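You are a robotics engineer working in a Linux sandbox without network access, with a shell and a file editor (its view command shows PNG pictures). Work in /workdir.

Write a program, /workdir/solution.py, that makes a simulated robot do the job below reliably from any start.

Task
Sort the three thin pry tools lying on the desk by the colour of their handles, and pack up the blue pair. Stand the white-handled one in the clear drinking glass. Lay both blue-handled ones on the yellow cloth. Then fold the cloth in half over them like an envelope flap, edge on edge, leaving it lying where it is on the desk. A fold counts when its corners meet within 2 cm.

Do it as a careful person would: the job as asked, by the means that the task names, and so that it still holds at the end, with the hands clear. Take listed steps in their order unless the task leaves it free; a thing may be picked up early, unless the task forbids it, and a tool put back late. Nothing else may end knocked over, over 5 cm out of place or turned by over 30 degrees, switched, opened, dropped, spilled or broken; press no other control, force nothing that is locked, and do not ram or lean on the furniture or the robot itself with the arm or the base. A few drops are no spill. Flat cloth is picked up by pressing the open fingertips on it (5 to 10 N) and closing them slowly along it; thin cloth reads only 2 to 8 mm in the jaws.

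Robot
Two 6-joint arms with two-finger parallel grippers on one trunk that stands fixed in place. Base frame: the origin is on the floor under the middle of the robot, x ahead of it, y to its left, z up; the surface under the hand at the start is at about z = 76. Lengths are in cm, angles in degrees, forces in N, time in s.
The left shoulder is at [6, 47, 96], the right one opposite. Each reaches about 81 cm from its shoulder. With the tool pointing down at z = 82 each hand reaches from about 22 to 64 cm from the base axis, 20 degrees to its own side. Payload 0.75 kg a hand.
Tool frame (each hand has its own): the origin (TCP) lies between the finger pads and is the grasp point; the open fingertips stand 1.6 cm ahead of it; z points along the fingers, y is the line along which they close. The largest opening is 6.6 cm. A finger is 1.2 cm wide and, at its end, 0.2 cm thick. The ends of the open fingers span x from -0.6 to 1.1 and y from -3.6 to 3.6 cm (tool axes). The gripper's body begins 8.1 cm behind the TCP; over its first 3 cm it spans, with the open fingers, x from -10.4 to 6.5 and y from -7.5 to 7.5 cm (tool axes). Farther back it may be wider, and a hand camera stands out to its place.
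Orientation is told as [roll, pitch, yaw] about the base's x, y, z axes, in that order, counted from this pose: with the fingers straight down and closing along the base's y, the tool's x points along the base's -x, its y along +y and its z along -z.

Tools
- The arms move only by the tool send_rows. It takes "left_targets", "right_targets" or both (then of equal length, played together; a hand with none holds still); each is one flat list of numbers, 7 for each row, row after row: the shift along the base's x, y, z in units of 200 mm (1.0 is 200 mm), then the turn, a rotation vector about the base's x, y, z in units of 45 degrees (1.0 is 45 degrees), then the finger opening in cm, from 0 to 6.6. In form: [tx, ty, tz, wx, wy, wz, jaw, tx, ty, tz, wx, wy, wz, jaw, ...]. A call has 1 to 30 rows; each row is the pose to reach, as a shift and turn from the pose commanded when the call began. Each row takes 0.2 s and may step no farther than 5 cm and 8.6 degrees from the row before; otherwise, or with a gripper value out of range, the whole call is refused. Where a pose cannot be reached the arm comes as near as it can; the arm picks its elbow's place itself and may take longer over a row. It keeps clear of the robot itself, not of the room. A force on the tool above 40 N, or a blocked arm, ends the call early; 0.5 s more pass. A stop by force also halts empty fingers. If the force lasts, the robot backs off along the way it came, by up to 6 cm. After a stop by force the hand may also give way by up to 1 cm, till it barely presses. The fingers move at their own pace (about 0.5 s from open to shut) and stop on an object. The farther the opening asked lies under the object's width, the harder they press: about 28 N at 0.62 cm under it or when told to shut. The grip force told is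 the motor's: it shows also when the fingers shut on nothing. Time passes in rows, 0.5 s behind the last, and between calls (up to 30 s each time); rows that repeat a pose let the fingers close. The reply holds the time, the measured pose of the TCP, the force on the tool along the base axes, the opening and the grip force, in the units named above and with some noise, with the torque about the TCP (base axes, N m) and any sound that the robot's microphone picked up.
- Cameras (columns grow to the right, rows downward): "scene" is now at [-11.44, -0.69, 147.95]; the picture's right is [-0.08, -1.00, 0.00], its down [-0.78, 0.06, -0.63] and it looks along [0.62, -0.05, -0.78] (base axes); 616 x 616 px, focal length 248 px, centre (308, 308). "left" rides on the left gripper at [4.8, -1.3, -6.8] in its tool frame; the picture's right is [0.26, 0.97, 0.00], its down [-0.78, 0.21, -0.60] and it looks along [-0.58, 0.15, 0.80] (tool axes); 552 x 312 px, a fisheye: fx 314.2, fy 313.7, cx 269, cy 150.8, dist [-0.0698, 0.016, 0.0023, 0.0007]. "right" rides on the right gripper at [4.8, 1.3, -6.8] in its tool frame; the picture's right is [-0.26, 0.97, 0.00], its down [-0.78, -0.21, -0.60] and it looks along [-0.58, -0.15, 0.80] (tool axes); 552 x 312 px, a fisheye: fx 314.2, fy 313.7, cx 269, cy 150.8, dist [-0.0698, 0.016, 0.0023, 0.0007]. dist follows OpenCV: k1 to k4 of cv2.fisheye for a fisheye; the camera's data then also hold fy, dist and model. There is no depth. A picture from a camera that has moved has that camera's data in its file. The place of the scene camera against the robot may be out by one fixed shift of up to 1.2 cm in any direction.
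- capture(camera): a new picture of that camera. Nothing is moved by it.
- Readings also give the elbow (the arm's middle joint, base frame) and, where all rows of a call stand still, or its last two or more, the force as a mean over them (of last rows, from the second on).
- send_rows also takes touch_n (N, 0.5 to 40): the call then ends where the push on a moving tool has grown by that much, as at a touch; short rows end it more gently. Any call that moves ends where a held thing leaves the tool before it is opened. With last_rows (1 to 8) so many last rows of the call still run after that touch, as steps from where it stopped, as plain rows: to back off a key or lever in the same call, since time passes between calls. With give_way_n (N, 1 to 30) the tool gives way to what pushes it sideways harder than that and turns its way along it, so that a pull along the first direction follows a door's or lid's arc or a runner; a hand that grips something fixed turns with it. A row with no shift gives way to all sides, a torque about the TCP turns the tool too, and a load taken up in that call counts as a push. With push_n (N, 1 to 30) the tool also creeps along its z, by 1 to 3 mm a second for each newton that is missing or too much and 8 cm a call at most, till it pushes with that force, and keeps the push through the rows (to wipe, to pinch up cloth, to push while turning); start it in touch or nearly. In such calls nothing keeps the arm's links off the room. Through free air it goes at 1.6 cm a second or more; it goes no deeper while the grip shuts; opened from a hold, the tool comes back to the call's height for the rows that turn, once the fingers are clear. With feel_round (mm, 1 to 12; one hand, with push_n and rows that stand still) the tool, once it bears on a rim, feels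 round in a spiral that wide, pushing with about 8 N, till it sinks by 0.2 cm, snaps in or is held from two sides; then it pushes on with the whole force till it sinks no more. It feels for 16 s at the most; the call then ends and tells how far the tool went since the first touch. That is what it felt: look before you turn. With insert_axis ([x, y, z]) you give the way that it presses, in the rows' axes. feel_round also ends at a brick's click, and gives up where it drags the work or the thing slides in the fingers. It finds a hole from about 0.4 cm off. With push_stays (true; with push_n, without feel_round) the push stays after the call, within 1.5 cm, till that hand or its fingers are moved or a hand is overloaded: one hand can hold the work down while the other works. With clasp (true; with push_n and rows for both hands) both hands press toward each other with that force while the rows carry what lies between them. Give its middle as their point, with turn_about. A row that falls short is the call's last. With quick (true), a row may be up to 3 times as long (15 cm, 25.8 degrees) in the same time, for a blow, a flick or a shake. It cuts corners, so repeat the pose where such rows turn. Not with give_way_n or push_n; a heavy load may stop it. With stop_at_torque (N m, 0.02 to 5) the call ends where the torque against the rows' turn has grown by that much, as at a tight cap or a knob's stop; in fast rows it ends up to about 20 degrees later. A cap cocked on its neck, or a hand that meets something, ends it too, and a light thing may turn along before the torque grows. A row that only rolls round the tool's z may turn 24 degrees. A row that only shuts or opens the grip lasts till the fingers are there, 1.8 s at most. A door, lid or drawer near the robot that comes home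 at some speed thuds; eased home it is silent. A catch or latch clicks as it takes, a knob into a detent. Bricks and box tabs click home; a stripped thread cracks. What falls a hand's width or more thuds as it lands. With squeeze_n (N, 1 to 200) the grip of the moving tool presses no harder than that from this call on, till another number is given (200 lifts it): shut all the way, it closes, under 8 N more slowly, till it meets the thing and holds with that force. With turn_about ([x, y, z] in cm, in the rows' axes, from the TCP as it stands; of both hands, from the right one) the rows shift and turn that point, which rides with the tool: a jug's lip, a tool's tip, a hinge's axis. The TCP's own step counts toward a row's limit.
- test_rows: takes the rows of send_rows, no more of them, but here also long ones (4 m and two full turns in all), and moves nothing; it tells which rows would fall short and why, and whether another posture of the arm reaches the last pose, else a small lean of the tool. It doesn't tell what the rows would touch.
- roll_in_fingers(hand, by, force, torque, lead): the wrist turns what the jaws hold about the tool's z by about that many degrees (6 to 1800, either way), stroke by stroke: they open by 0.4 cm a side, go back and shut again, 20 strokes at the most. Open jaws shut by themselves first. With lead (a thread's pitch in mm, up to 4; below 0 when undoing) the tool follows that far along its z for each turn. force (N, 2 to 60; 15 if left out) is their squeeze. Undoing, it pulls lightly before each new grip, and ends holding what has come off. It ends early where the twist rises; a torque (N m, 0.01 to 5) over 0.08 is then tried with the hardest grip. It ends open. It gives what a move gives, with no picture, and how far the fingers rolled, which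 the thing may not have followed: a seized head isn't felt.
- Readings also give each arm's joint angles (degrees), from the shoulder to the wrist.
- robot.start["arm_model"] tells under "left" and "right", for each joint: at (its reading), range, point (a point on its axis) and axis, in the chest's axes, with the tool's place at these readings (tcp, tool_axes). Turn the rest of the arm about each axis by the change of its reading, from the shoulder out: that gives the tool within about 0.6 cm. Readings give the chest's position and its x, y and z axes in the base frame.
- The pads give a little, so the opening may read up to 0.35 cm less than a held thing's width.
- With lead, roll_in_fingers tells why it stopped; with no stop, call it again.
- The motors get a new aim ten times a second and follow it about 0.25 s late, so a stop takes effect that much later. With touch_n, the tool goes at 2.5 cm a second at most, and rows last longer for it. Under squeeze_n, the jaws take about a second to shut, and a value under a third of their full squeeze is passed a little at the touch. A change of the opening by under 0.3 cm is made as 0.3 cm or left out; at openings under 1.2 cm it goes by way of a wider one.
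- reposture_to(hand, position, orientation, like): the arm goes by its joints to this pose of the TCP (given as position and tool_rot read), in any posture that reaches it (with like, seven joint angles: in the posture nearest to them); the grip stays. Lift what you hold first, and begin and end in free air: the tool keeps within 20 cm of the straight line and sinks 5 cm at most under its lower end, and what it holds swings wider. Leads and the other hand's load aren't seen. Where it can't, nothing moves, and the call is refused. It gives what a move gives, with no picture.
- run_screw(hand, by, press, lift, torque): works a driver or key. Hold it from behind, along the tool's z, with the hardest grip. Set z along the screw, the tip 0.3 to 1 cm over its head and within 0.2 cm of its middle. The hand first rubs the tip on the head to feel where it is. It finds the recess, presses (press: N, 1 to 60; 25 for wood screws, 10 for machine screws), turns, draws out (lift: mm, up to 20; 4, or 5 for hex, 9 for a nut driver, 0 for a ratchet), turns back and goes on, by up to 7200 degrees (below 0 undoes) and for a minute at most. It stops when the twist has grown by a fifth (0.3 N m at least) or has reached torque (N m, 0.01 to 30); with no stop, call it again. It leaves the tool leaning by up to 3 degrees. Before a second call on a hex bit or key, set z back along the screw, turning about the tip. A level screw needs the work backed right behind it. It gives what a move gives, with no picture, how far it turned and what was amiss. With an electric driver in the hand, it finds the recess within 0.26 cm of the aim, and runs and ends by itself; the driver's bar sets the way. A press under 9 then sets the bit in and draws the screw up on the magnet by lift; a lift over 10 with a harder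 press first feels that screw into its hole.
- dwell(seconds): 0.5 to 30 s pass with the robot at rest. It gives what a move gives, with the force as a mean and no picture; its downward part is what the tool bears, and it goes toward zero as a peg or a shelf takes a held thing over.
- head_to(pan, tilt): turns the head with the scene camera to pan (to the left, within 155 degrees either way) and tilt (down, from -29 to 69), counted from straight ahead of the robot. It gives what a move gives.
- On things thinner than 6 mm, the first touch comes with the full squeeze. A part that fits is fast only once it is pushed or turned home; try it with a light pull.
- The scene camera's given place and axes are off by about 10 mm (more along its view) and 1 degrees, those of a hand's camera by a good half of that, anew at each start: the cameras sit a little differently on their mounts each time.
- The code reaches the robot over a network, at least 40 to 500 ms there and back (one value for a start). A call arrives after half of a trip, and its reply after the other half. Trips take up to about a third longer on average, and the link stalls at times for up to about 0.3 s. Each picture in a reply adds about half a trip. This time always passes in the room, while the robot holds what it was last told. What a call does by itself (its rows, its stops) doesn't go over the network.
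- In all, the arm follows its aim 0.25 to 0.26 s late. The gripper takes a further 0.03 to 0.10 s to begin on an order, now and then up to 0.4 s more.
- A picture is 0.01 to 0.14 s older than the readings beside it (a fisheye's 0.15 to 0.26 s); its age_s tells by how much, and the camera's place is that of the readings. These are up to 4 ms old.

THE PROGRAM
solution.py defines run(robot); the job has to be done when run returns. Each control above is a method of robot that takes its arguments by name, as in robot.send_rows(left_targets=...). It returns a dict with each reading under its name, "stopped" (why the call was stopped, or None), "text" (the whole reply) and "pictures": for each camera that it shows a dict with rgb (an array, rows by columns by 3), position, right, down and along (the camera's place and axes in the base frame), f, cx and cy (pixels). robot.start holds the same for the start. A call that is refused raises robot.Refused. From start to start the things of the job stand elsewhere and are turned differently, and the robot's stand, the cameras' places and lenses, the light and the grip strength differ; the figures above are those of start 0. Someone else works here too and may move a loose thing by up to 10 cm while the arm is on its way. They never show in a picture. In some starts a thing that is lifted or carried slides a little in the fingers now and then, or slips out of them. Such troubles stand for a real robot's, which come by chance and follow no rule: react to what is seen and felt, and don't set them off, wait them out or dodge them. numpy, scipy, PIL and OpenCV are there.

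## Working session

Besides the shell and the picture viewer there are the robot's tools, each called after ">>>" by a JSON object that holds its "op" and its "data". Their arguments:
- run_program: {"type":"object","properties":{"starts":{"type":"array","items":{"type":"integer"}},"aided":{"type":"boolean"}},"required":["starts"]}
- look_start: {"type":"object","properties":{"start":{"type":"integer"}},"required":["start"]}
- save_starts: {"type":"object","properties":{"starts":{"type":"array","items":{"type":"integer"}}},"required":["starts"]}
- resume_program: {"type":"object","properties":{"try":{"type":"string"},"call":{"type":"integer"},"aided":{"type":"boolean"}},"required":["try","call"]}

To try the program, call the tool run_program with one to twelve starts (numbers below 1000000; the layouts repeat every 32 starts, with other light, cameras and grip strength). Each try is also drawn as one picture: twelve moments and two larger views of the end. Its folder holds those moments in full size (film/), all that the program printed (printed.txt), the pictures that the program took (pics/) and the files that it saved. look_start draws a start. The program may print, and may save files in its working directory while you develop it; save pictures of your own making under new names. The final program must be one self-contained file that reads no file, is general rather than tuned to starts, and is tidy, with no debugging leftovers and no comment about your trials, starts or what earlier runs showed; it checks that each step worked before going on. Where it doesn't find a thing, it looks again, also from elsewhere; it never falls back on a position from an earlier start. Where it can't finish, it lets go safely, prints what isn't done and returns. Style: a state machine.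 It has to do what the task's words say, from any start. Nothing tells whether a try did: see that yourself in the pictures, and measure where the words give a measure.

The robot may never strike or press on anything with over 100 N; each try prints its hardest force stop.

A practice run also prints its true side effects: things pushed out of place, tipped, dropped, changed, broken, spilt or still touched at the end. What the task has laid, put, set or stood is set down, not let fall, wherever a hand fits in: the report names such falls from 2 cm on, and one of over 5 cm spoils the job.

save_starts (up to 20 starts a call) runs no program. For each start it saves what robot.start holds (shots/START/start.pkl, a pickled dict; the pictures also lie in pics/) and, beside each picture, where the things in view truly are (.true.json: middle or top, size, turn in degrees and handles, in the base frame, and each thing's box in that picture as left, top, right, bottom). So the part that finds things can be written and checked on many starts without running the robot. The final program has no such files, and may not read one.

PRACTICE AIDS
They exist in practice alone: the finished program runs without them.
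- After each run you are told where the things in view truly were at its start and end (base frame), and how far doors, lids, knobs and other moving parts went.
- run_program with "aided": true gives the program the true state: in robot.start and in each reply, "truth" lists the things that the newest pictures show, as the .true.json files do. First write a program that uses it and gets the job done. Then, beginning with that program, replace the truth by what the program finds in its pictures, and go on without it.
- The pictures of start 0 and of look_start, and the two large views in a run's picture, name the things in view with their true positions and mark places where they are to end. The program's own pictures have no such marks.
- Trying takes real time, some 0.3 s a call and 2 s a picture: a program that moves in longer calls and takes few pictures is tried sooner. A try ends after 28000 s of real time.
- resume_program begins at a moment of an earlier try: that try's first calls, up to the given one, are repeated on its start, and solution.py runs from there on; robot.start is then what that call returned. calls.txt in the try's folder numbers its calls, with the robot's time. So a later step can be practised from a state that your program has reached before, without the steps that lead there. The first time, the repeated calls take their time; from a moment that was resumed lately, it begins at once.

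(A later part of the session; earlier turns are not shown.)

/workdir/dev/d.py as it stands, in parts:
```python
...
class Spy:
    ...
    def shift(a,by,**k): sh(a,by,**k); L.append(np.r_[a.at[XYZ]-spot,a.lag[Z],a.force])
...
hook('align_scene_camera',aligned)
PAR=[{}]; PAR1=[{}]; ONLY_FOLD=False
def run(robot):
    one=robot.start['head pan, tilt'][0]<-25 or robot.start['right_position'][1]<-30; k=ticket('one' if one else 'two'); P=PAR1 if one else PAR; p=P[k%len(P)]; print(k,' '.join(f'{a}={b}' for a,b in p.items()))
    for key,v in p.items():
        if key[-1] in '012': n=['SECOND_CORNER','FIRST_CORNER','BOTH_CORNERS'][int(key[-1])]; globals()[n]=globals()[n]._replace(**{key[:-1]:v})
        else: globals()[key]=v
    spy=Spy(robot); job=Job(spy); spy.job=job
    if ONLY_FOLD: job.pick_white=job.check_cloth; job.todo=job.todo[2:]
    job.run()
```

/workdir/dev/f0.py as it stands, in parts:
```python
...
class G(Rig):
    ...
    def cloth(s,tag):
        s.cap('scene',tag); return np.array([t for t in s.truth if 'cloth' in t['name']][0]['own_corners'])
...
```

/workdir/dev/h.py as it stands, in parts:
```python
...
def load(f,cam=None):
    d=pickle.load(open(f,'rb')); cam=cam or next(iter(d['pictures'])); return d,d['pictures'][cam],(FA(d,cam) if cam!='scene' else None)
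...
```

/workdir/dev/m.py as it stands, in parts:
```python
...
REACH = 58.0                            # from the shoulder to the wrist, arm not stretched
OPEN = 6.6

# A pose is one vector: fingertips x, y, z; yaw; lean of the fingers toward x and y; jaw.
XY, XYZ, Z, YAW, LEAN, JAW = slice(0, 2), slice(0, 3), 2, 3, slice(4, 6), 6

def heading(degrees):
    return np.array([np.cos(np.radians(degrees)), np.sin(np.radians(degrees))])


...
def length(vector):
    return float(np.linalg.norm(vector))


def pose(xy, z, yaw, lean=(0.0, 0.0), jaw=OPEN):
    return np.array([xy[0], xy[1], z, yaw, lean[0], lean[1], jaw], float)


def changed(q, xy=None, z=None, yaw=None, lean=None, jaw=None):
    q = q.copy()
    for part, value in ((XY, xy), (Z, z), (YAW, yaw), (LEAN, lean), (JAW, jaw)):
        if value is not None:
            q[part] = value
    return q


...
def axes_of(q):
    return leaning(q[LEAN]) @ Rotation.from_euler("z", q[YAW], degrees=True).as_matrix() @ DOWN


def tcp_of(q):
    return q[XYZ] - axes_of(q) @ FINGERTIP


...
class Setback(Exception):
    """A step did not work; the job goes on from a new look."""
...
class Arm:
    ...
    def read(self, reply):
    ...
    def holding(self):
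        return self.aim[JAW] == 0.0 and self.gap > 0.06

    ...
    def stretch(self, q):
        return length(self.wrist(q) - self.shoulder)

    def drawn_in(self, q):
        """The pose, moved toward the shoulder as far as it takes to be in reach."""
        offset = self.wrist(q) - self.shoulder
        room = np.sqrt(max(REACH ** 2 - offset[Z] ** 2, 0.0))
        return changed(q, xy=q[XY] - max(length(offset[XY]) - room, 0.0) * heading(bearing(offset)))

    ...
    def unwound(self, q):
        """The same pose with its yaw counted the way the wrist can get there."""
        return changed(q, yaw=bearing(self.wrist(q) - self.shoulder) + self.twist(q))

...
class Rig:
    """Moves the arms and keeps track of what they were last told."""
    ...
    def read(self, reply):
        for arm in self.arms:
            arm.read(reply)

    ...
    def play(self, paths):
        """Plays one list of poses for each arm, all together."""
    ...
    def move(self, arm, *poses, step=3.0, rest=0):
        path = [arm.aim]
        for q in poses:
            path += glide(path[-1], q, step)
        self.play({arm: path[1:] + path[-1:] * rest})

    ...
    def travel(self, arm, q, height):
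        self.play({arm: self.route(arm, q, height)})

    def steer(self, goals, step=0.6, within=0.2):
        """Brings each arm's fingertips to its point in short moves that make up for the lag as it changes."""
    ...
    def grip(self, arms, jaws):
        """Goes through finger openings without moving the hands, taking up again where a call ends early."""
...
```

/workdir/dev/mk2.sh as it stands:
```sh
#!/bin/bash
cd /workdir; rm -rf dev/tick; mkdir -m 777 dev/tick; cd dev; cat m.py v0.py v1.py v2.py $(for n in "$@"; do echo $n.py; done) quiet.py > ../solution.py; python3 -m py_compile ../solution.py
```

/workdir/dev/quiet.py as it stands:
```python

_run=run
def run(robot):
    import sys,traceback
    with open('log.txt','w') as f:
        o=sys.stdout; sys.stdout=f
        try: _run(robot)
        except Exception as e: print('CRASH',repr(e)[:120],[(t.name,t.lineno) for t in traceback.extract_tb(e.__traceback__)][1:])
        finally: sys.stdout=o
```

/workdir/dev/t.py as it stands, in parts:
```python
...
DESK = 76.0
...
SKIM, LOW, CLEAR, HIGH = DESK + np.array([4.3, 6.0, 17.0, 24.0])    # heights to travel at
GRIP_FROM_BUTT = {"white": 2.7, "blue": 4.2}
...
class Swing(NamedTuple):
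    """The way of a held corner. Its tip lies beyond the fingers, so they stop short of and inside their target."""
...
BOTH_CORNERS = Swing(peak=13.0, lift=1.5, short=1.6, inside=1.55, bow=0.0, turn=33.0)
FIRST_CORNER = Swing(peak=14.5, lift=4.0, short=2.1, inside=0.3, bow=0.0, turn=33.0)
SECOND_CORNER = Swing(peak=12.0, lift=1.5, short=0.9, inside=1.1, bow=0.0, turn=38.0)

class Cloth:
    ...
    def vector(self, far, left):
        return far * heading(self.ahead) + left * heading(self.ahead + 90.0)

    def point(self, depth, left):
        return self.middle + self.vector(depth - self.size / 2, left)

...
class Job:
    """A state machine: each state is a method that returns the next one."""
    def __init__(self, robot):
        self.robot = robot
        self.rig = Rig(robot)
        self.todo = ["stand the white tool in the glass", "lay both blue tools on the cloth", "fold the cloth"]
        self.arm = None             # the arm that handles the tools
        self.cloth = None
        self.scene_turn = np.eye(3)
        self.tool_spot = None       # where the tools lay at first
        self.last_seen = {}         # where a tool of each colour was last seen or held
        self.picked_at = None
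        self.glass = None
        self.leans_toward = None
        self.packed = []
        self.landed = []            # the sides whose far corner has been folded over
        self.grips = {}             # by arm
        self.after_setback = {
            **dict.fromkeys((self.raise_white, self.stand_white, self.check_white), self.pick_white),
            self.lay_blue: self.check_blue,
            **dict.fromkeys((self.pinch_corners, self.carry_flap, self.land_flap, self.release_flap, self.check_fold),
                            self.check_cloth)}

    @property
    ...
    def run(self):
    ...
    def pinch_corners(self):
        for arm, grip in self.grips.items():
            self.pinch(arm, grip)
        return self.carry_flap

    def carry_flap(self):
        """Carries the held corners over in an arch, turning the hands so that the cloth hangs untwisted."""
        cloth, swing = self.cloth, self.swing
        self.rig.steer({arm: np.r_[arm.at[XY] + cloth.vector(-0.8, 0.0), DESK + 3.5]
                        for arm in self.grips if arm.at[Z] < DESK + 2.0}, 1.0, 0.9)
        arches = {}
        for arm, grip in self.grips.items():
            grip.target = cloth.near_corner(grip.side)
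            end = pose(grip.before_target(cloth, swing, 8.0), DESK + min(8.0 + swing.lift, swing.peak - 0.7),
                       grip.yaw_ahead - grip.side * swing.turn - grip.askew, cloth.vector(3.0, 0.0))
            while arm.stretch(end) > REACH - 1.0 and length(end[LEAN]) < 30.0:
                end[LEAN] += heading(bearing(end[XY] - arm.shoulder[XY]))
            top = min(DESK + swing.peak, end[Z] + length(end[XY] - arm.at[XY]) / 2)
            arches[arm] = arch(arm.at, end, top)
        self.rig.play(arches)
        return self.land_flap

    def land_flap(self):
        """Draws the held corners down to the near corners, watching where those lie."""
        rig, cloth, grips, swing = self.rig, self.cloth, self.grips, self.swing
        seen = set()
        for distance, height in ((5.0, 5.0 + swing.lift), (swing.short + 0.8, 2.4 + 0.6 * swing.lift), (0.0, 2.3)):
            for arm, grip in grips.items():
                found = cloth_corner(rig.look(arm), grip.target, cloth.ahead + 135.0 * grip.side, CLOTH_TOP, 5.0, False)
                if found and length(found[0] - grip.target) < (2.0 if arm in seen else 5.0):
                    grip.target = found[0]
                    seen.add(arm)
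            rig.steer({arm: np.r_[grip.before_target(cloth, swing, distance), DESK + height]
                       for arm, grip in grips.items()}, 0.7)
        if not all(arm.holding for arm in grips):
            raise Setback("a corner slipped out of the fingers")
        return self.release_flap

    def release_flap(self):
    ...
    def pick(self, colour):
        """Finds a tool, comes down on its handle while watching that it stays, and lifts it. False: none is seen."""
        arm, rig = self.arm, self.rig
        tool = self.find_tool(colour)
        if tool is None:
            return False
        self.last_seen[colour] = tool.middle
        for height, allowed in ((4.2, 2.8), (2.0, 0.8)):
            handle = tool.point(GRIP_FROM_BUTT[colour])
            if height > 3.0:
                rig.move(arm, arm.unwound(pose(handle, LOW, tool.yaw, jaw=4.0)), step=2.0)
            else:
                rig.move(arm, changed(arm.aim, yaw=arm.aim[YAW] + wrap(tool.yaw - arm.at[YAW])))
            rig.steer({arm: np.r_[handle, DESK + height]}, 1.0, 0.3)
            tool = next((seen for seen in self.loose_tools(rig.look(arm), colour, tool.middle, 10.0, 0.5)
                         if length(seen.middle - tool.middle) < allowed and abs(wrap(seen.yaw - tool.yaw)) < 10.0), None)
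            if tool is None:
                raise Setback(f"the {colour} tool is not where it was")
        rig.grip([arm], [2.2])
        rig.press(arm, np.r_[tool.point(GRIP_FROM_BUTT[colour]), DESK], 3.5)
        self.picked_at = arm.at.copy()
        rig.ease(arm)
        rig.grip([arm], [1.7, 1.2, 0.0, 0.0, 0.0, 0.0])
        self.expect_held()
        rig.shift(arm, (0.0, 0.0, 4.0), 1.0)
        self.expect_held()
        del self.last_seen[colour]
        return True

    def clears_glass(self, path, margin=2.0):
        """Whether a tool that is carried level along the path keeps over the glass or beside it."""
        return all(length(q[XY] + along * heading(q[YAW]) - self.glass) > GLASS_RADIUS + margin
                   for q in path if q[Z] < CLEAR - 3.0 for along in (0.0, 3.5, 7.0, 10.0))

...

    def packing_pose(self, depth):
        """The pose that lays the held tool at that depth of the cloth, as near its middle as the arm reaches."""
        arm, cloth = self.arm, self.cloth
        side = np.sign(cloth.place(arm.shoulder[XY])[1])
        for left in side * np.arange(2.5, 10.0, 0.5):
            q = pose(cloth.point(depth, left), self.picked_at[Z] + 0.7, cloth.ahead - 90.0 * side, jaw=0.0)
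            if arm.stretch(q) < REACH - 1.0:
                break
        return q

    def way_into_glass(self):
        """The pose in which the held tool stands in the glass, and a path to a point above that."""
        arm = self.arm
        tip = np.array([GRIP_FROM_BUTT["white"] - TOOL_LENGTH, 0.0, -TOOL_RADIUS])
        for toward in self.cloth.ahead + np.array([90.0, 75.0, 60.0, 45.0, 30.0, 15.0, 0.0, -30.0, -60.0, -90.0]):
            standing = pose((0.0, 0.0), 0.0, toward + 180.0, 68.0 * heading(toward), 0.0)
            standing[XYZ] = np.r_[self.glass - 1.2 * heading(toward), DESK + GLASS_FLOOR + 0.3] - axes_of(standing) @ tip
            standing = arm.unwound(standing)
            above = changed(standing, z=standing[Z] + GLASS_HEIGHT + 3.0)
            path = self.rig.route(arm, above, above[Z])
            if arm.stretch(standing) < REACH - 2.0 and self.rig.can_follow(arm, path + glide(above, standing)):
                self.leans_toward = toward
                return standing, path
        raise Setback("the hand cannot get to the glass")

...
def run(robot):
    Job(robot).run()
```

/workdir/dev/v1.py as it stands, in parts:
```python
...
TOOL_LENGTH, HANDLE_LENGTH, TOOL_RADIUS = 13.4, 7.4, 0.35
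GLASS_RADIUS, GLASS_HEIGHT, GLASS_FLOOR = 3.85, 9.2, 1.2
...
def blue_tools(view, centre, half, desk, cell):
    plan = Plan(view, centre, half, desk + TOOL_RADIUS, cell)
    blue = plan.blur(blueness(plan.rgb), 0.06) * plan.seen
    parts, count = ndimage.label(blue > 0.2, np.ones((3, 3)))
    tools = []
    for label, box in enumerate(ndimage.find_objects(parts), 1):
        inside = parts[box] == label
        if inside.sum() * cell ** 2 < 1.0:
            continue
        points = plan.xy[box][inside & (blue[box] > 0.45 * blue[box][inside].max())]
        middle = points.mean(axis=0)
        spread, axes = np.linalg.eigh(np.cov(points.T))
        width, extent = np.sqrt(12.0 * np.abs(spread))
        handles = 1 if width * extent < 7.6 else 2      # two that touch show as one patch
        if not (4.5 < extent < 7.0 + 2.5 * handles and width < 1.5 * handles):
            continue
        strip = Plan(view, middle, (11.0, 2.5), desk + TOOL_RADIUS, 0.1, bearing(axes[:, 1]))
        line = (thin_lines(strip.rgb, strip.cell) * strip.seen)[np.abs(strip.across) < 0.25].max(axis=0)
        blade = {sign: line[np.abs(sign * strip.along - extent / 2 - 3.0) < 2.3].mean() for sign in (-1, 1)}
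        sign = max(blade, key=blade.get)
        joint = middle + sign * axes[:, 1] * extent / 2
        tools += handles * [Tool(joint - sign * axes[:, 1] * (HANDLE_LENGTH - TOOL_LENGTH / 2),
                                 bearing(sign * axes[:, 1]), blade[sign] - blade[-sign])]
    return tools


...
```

View /workdir/dev/a.png

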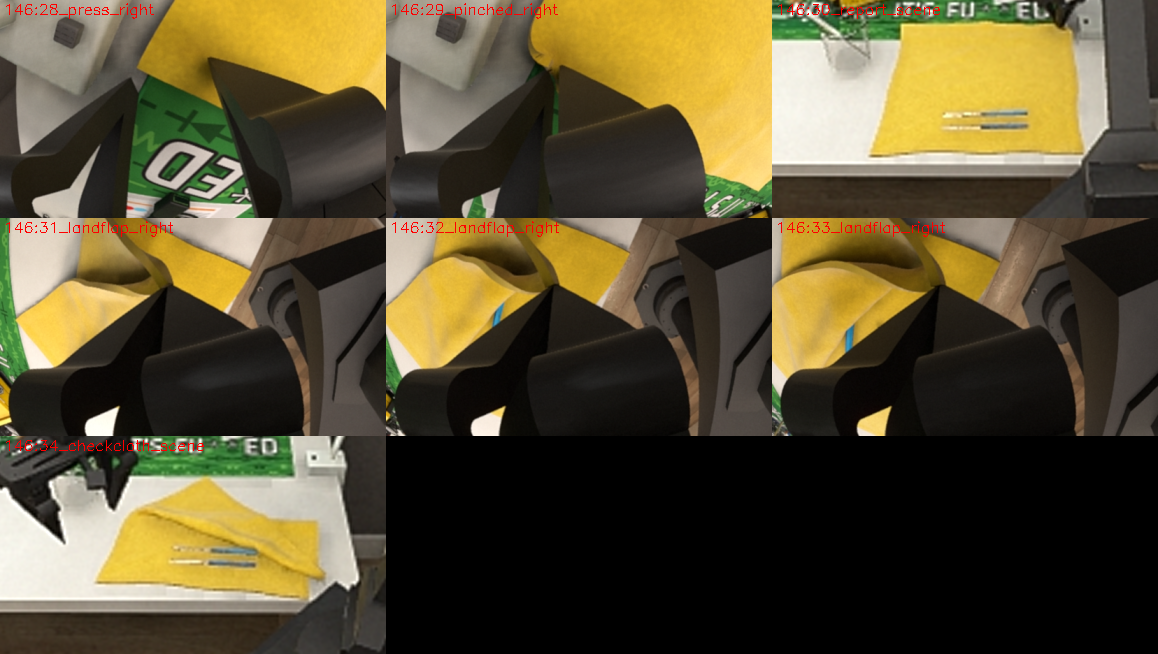

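```bash
cd /workdir; python3 - <<'E'
import pickle,glob,collections
C=collections.Counter()
for f in sorted(glob.glob('/workdir/runs/0[34]*/cap_*landflap*')):
    d=pickle.load(open(f,'rb')); cam=next(iter(d['pictures'])); C[d[cam+'_finger_gap']]+=1
print(sorted(C.items()))
C=collections.Counter()
for f in glob.glob('shots/*/start.pkl'):
    d=pickle.load(open(f,'rb')); C[d['left_finger_gap']]+=1; C[d['right_finger_gap']]+=1
print(sorted(C.items()))
C=collections.Counter()
for f in sorted(glob.glob('/workdir/runs/0[34]*/cap_*pinched*')):
    d=pickle.load(open(f,'rb')); cam=next(iter(d['pictures'])); C[round(d[cam+'_finger_gap'],1),int(d[cam+'_finger_force']//10*10)]+=1
print(sorted(C.items()))
E
grep -h -o "the fingers missed the cloth\|a corner slipped[a-z ]*" runs/0[2-4]*/log.txt | sort | uniq -c
```

```text
[(0.06, 3), (0.07, 9), (0.09, 3), (0.11, 3), (0.12, 6), (0.15, 3), (0.16, 3), (0.19, 9), (0.2, 8), (0.21, 20), (0.22, 37), (0.23, 32), (0.24, 55), (0.25, 37), (0.26, 18), (0.27, 6), (0.29, 6), (0.3, 9), (0.32, 5), (0.34, 3), (0.36, 4), (0.47, 3), (0.48, 6), (0.49, 3), (0.5, 3), (0.58, 3)]
[(6.59, 36), (6.6, 54), (6.61, 14)]
[((0.1, 20), 1), ((0.2, 20), 1), ((0.2, 30), 14), ((0.3, 10), 2), ((0.3, 20), 1), ((0.3, 30), 6), ((0.4, 0), 11), ((0.4, 30), 2), ((0.5, 0), 31), ((0.6, 0), 22), ((0.7, 0), 9)]
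      3 a corner slipped out of the fingers
      1 the fingers missed the cloth
```

```bash
cd /workdir; python3 - <<'E'
def edit(p,pairs):
    s=open(p).read()
    for a,b in pairs:
        assert s.count(a)==1,(p,s.count(a),a); s=s.replace(a,b)
    open(p,'w').write(s)
edit('dev/m.py',[("self.gap > 0.06","self.gap > 0.03"),
('''OPEN = 6.6
''','''OPEN = 6.6
HAND_OUTLINE = np.array([(x, sign * y, z) for sign in (-1, 1) for x, y, z in (      # in the tool frame
    (-10.4, 2.2, -8.1), (-6.0, 2.2, -8.1), (0.0, 7.5, -8.1), (0.0, 4.5, -6.0), (0.0, 3.0, -2.0), (6.5, 1.5, -5.8))])
''')])
edit('dev/v1.py',[('''        if not (4.5 < extent < 7.0 + 2.5 * handles and width < 1.5 * handles):
''','''        cut_off = not plan.seen[ndimage.binary_dilation(parts == label, iterations=2)].all()
        if not ((2.8 if cut_off else 4.5) < extent < 7.0 + 2.5 * handles and width < 1.5 * handles):
'''),("    parts, count = ndimage.label(blue > 0.2, np.ones((3, 3)))","    parts, _ = ndimage.label(blue > 0.2, np.ones((3, 3)))")])
edit('dev/t.py',[
("FIRST_CORNER = Swing(peak=14.5, lift=4.0, short=2.1, inside=0.3,","FIRST_CORNER = Swing(peak=16.0, lift=4.5, short=2.7, inside=-0.3,"),
("SECOND_CORNER = Swing(peak=12.0, lift=1.5, short=0.9, inside=1.1,","SECOND_CORNER = Swing(peak=12.0, lift=1.5, short=0.9, inside=1.3,"),
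('''        self.picked_at = None
''','''        self.picked_at = None       # the pose in which the held tool was taken
'''),
('''        for height, allowed in ((4.2, 2.8), (2.0, 0.8)):
            handle = tool.point(GRIP_FROM_BUTT[colour])
            if height > 3.0:
                rig.move(arm, arm.unwound(pose(handle, LOW, tool.yaw, jaw=4.0)), step=2.0)
            else:
''','''        rig.move(arm, changed(self.grasp_pose(tool.point(GRIP_FROM_BUTT[colour]), tool.yaw), z=LOW), step=2.0)
        for height, allowed in ((4.2, 2.8), (2.0, 0.8)):
            handle = tool.point(GRIP_FROM_BUTT[colour])
            if height < 3.0:
'''),
("        self.picked_at = arm.at.copy()\n","        self.picked_at = changed(arm.aim, xy=arm.at[XY], z=arm.at[Z])\n"),
('''    def clears_glass(self''','''    def grasp_pose(self, handle, yaw):
        """Fingers astride a handle, leaning along it as far as it takes to be in reach and clear of the glass."""
        def room(q):
            points = tcp_of(q) + HAND_OUTLINE @ axes_of(q).T
            beside = np.linalg.norm(points[:, XY] - self.glass, axis=1) - GLASS_RADIUS
            return min(np.maximum(beside, points[:, Z] - DESK - GLASS_HEIGHT).min(), 1.7)

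        poses = [pose(handle, DESK, yaw, lean * heading(yaw), 4.0) for lean in (0, 6, -6, 12, -12, 18, -18, 24, 30)]
        poses = [q for q in poses if self.arm.stretch(q) < REACH - 1.5]
        if not poses:
            raise Setback("the tool is out of reach")
        return self.arm.unwound(max(poses, key=room))

    @property
    def grasp_lean(self):
        return self.picked_at[LEAN] @ heading(self.picked_at[YAW])

    def clears_glass(self'''),
('''        for left in side * np.arange(2.5, 10.0, 0.5):
            q = pose(cloth.point(depth, left), self.picked_at[Z] + 0.7, cloth.ahead - 90.0 * side, jaw=0.0)
''','''        yaw = cloth.ahead - 90.0 * side
        for left in side * np.arange(2.5, 10.0, 0.5):
            q = pose(cloth.point(depth, left), self.picked_at[Z] + 0.7, yaw, self.grasp_lean * heading(yaw), 0.0)
'''),
('''        tip = np.array([GRIP_FROM_BUTT["white"] - TOOL_LENGTH, 0.0, -TOOL_RADIUS])
''','''        tip = np.r_[(TOOL_LENGTH - GRIP_FROM_BUTT["white"]) * heading(self.picked_at[YAW]), TOOL_RADIUS]
        tip = axes_of(self.picked_at).T @ tip
'''),
("toward + 180.0, 68.0 * heading(toward), 0.0)","toward + 180.0, (68.0 - self.grasp_lean) * heading(toward), 0.0)"),
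('''        return self.carry_flap

    def carry_flap(self):''','''        return self.lift_corners

    def lift_corners(self):
        self.rig.steer({arm: np.r_[arm.at[XY] + self.cloth.vector(-0.8, 0.0), DESK + 3.5] for arm in self.grips},
                       1.0, 0.9)
        self.expect_corners()
        return self.carry_flap

    def carry_flap(self):'''),
('''        self.rig.steer({arm: np.r_[arm.at[XY] + cloth.vector(-0.8, 0.0), DESK + 3.5]
                        for arm in self.grips if arm.at[Z] < DESK + 2.0}, 1.0, 0.9)
''',''),
('''        self.rig.play(arches)
''','''        self.rig.play(arches)
        self.expect_corners()
'''),
('''        if not all(arm.holding for arm in grips):
            raise Setback("a corner slipped out of the fingers")
        return self.release_flap
''','''        self.expect_corners()
        return self.release_flap
'''),
('''    def packing_pose(self''','''    def expect_corners(self):
        if not all(arm.holding for arm in self.grips):
            raise Setback("a corner of the cloth is not in the fingers")

    def packing_pose(self'''),
('''            **dict.fromkeys((self.pinch_corners, self.carry_flap, self.land_flap, self.release_flap, self.check_fold),
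                            self.check_cloth)}
''','''            **dict.fromkeys((self.pinch_corners, self.lift_corners, self.carry_flap, self.land_flap,
                             self.release_flap, self.check_fold), self.check_cloth)}
'''),
])
E
grep -n "def pick(self" -A32 dev/t.py
```

```text
429:    def pick(self, colour):
430-        """Finds a tool, comes down on its handle while watching that it stays, and lifts it. False: none is seen."""
431-        arm, rig = self.arm, self.rig
432-        tool = self.find_tool(colour)
433-        if tool is None:
434-            return False
435-        self.last_seen[colour] = tool.middle
436-        rig.move(arm, changed(self.grasp_pose(tool.point(GRIP_FROM_BUTT[colour]), tool.yaw), z=LOW), step=2.0)
437-        for height, allowed in ((4.2, 2.8), (2.0, 0.8)):
438-            handle = tool.point(GRIP_FROM_BUTT[colour])
439-            if height < 3.0:
440-                rig.move(arm, changed(arm.aim, yaw=arm.aim[YAW] + wrap(tool.yaw - arm.at[YAW])))
441-            rig.steer({arm: np.r_[handle, DESK + height]}, 1.0, 0.3)
442-            tool = next((seen for seen in self.loose_tools(rig.look(arm), colour, tool.middle, 10.0, 0.5)
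443-                         if length(seen.middle - tool.middle) < allowed and abs(wrap(seen.yaw - tool.yaw)) < 10.0), None)
444-            if tool is None:
445-                raise Setback(f"the {colour} tool is not where it was")
446-        rig.grip([arm], [2.2])
447-        rig.press(arm, np.r_[tool.point(GRIP_FROM_BUTT[colour]), DESK], 3.5)
448-        self.picked_at = changed(arm.aim, xy=arm.at[XY], z=arm.at[Z])
449-        rig.ease(arm)
450-        rig.grip([arm], [1.7, 1.2, 0.0, 0.0, 0.0, 0.0])
451-        self.expect_held()
452-        rig.shift(arm, (0.0, 0.0, 4.0), 1.0)
453-        self.expect_held()
454-        del self.last_seen[colour]
455-        return True
456-
457-    def grasp_pose(self, handle, yaw):
458-        """Fingers astride a handle, leaning along it as far as it takes to be in reach and clear of the glass."""
459-        def room(q):
460-            points = tcp_of(q) + HAND_OUTLINE @ axes_of(q).T
461-            beside = np.linalg.norm(points[:, XY] - self.glass, axis=1) - GLASS_RADIUS
```

```bash
cd /workdir; python3 - <<'E'
def edit(p,pairs):
    s=open(p).read()
    for a,b in pairs:
        assert s.count(a)==1,(p,s.count(a),a); s=s.replace(a,b)
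    open(p,'w').write(s)
edit('dev/t.py',[
('''        rig.move(arm, changed(self.grasp_pose(tool.point(GRIP_FROM_BUTT[colour]), tool.yaw), z=LOW), step=2.0)
''','''        q = self.grasp_pose(tool.point(GRIP_FROM_BUTT[colour]), tool.yaw)
        rig.move(arm, arm.drawn_in(changed(q, z=arm.aim[Z])), changed(q, z=LOW), step=2.0)
''')])
edit('dev/d.py',[
("PAR=[{}];",'''_gp=Job.grasp_pose
def gp(self,h,y):
    q=_gp(self,h,y)
    if length(q[LEAN])>1: print(f'lean{q[LEAN]@heading(y):.0f}',end=' ')
    return q
Job.grasp_pose=gp
SLIP=None; PRE=None
_play=Rig.play
def play(self,paths):
    "dev only: lets go at a given row of a given state"
    global SLIP
    if SLIP:
        f=sys._getframe(1); names=[]
        while f: names.append(f.f_code.co_name); f=f.f_back
        if SLIP[0] in names:
            n=max(len(p) for p in paths.values())
            if n<=SLIP[1]: SLIP=(SLIP[0],SLIP[1]-n,*SLIP[2:])
            else:
                k=SLIP[1]; arm=next(a for a in paths if len(SLIP)<3 or a.side==SLIP[2]); SLIP=None
                if k: _play(self,{a:p[:k] for a,p in paths.items()})
                _play(self,{arm:[changed(arm.aim,jaw=j) for j in (1.6,1.6,1.6,0.,0.,0.,0.)]})
                for a in paths: a.aim=a.at.copy()
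                print('z',round(arm.at[Z]-DESK),end=' '); raise Setback('SIM SLIP')
    _play(self,paths)
Rig.play=play
_fg=Job.find_glass
def find_glass(self):
    "dev only: first puts a tool somewhere else"
    global PRE
    r=_fg(self)
    if PRE:
        colour,rel,far,left,yaw=PRE; arm,rig=self.arm,self.rig
        self.pick(colour); PRE=None; yaw+=self.cloth.ahead
        xy=(self.glass if rel=='glass' else self.picked_at[XY])+self.cloth.vector(far,left)
        q=pose(xy,self.picked_at[Z]+0.2,yaw,jaw=0.0); l=0
        while arm.stretch(q)>REACH and l<30: l+=3; q[LEAN]=l*heading(yaw)
        if rel=='glass': q[LEAN]=8*heading(yaw)
        rig.travel(arm,changed(q,z=LOW+3),CLEAR); rig.steer({arm:q[XYZ]+[0,0,1.9*length(q[LEAN])/10]},0.6); rig.grip([arm],[1.3,1.6,2.,2.]); rig.shift(arm,(0,0,10.),1.5); print('PRE',end=' ')
    return r
Job.find_glass=find_glass
STOP=None
PAR=[{}];'''),
("    job.run()\n","    if STOP: setattr(job,STOP,None)\n    job.run()\n")])
E
cat > dev/p.py <<'E'
ONLY_FOLD=False
PAR=[dict(PRE=('white','glass',-8.5,-5.2,0),STOP='check_cloth'),dict(PRE=('blue','glass',-7,5.2,10),STOP='check_cloth'),
 dict(SLIP=('raise_white',5),STOP='check_cloth'),dict(SLIP=('stand_white',4),STOP='check_cloth'),dict(SLIP=('stand_white',18),STOP='check_cloth'),
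 dict(SLIP=('lay_blue',8),STOP='check_cloth')]
PAR1=[dict(PRE=('white','home',7,8,20)),dict(PRE=('blue','home',7,9,15),peak1=17.5)]
E
bash dev/mk2.sh t d p
```

```text
(no output)
```

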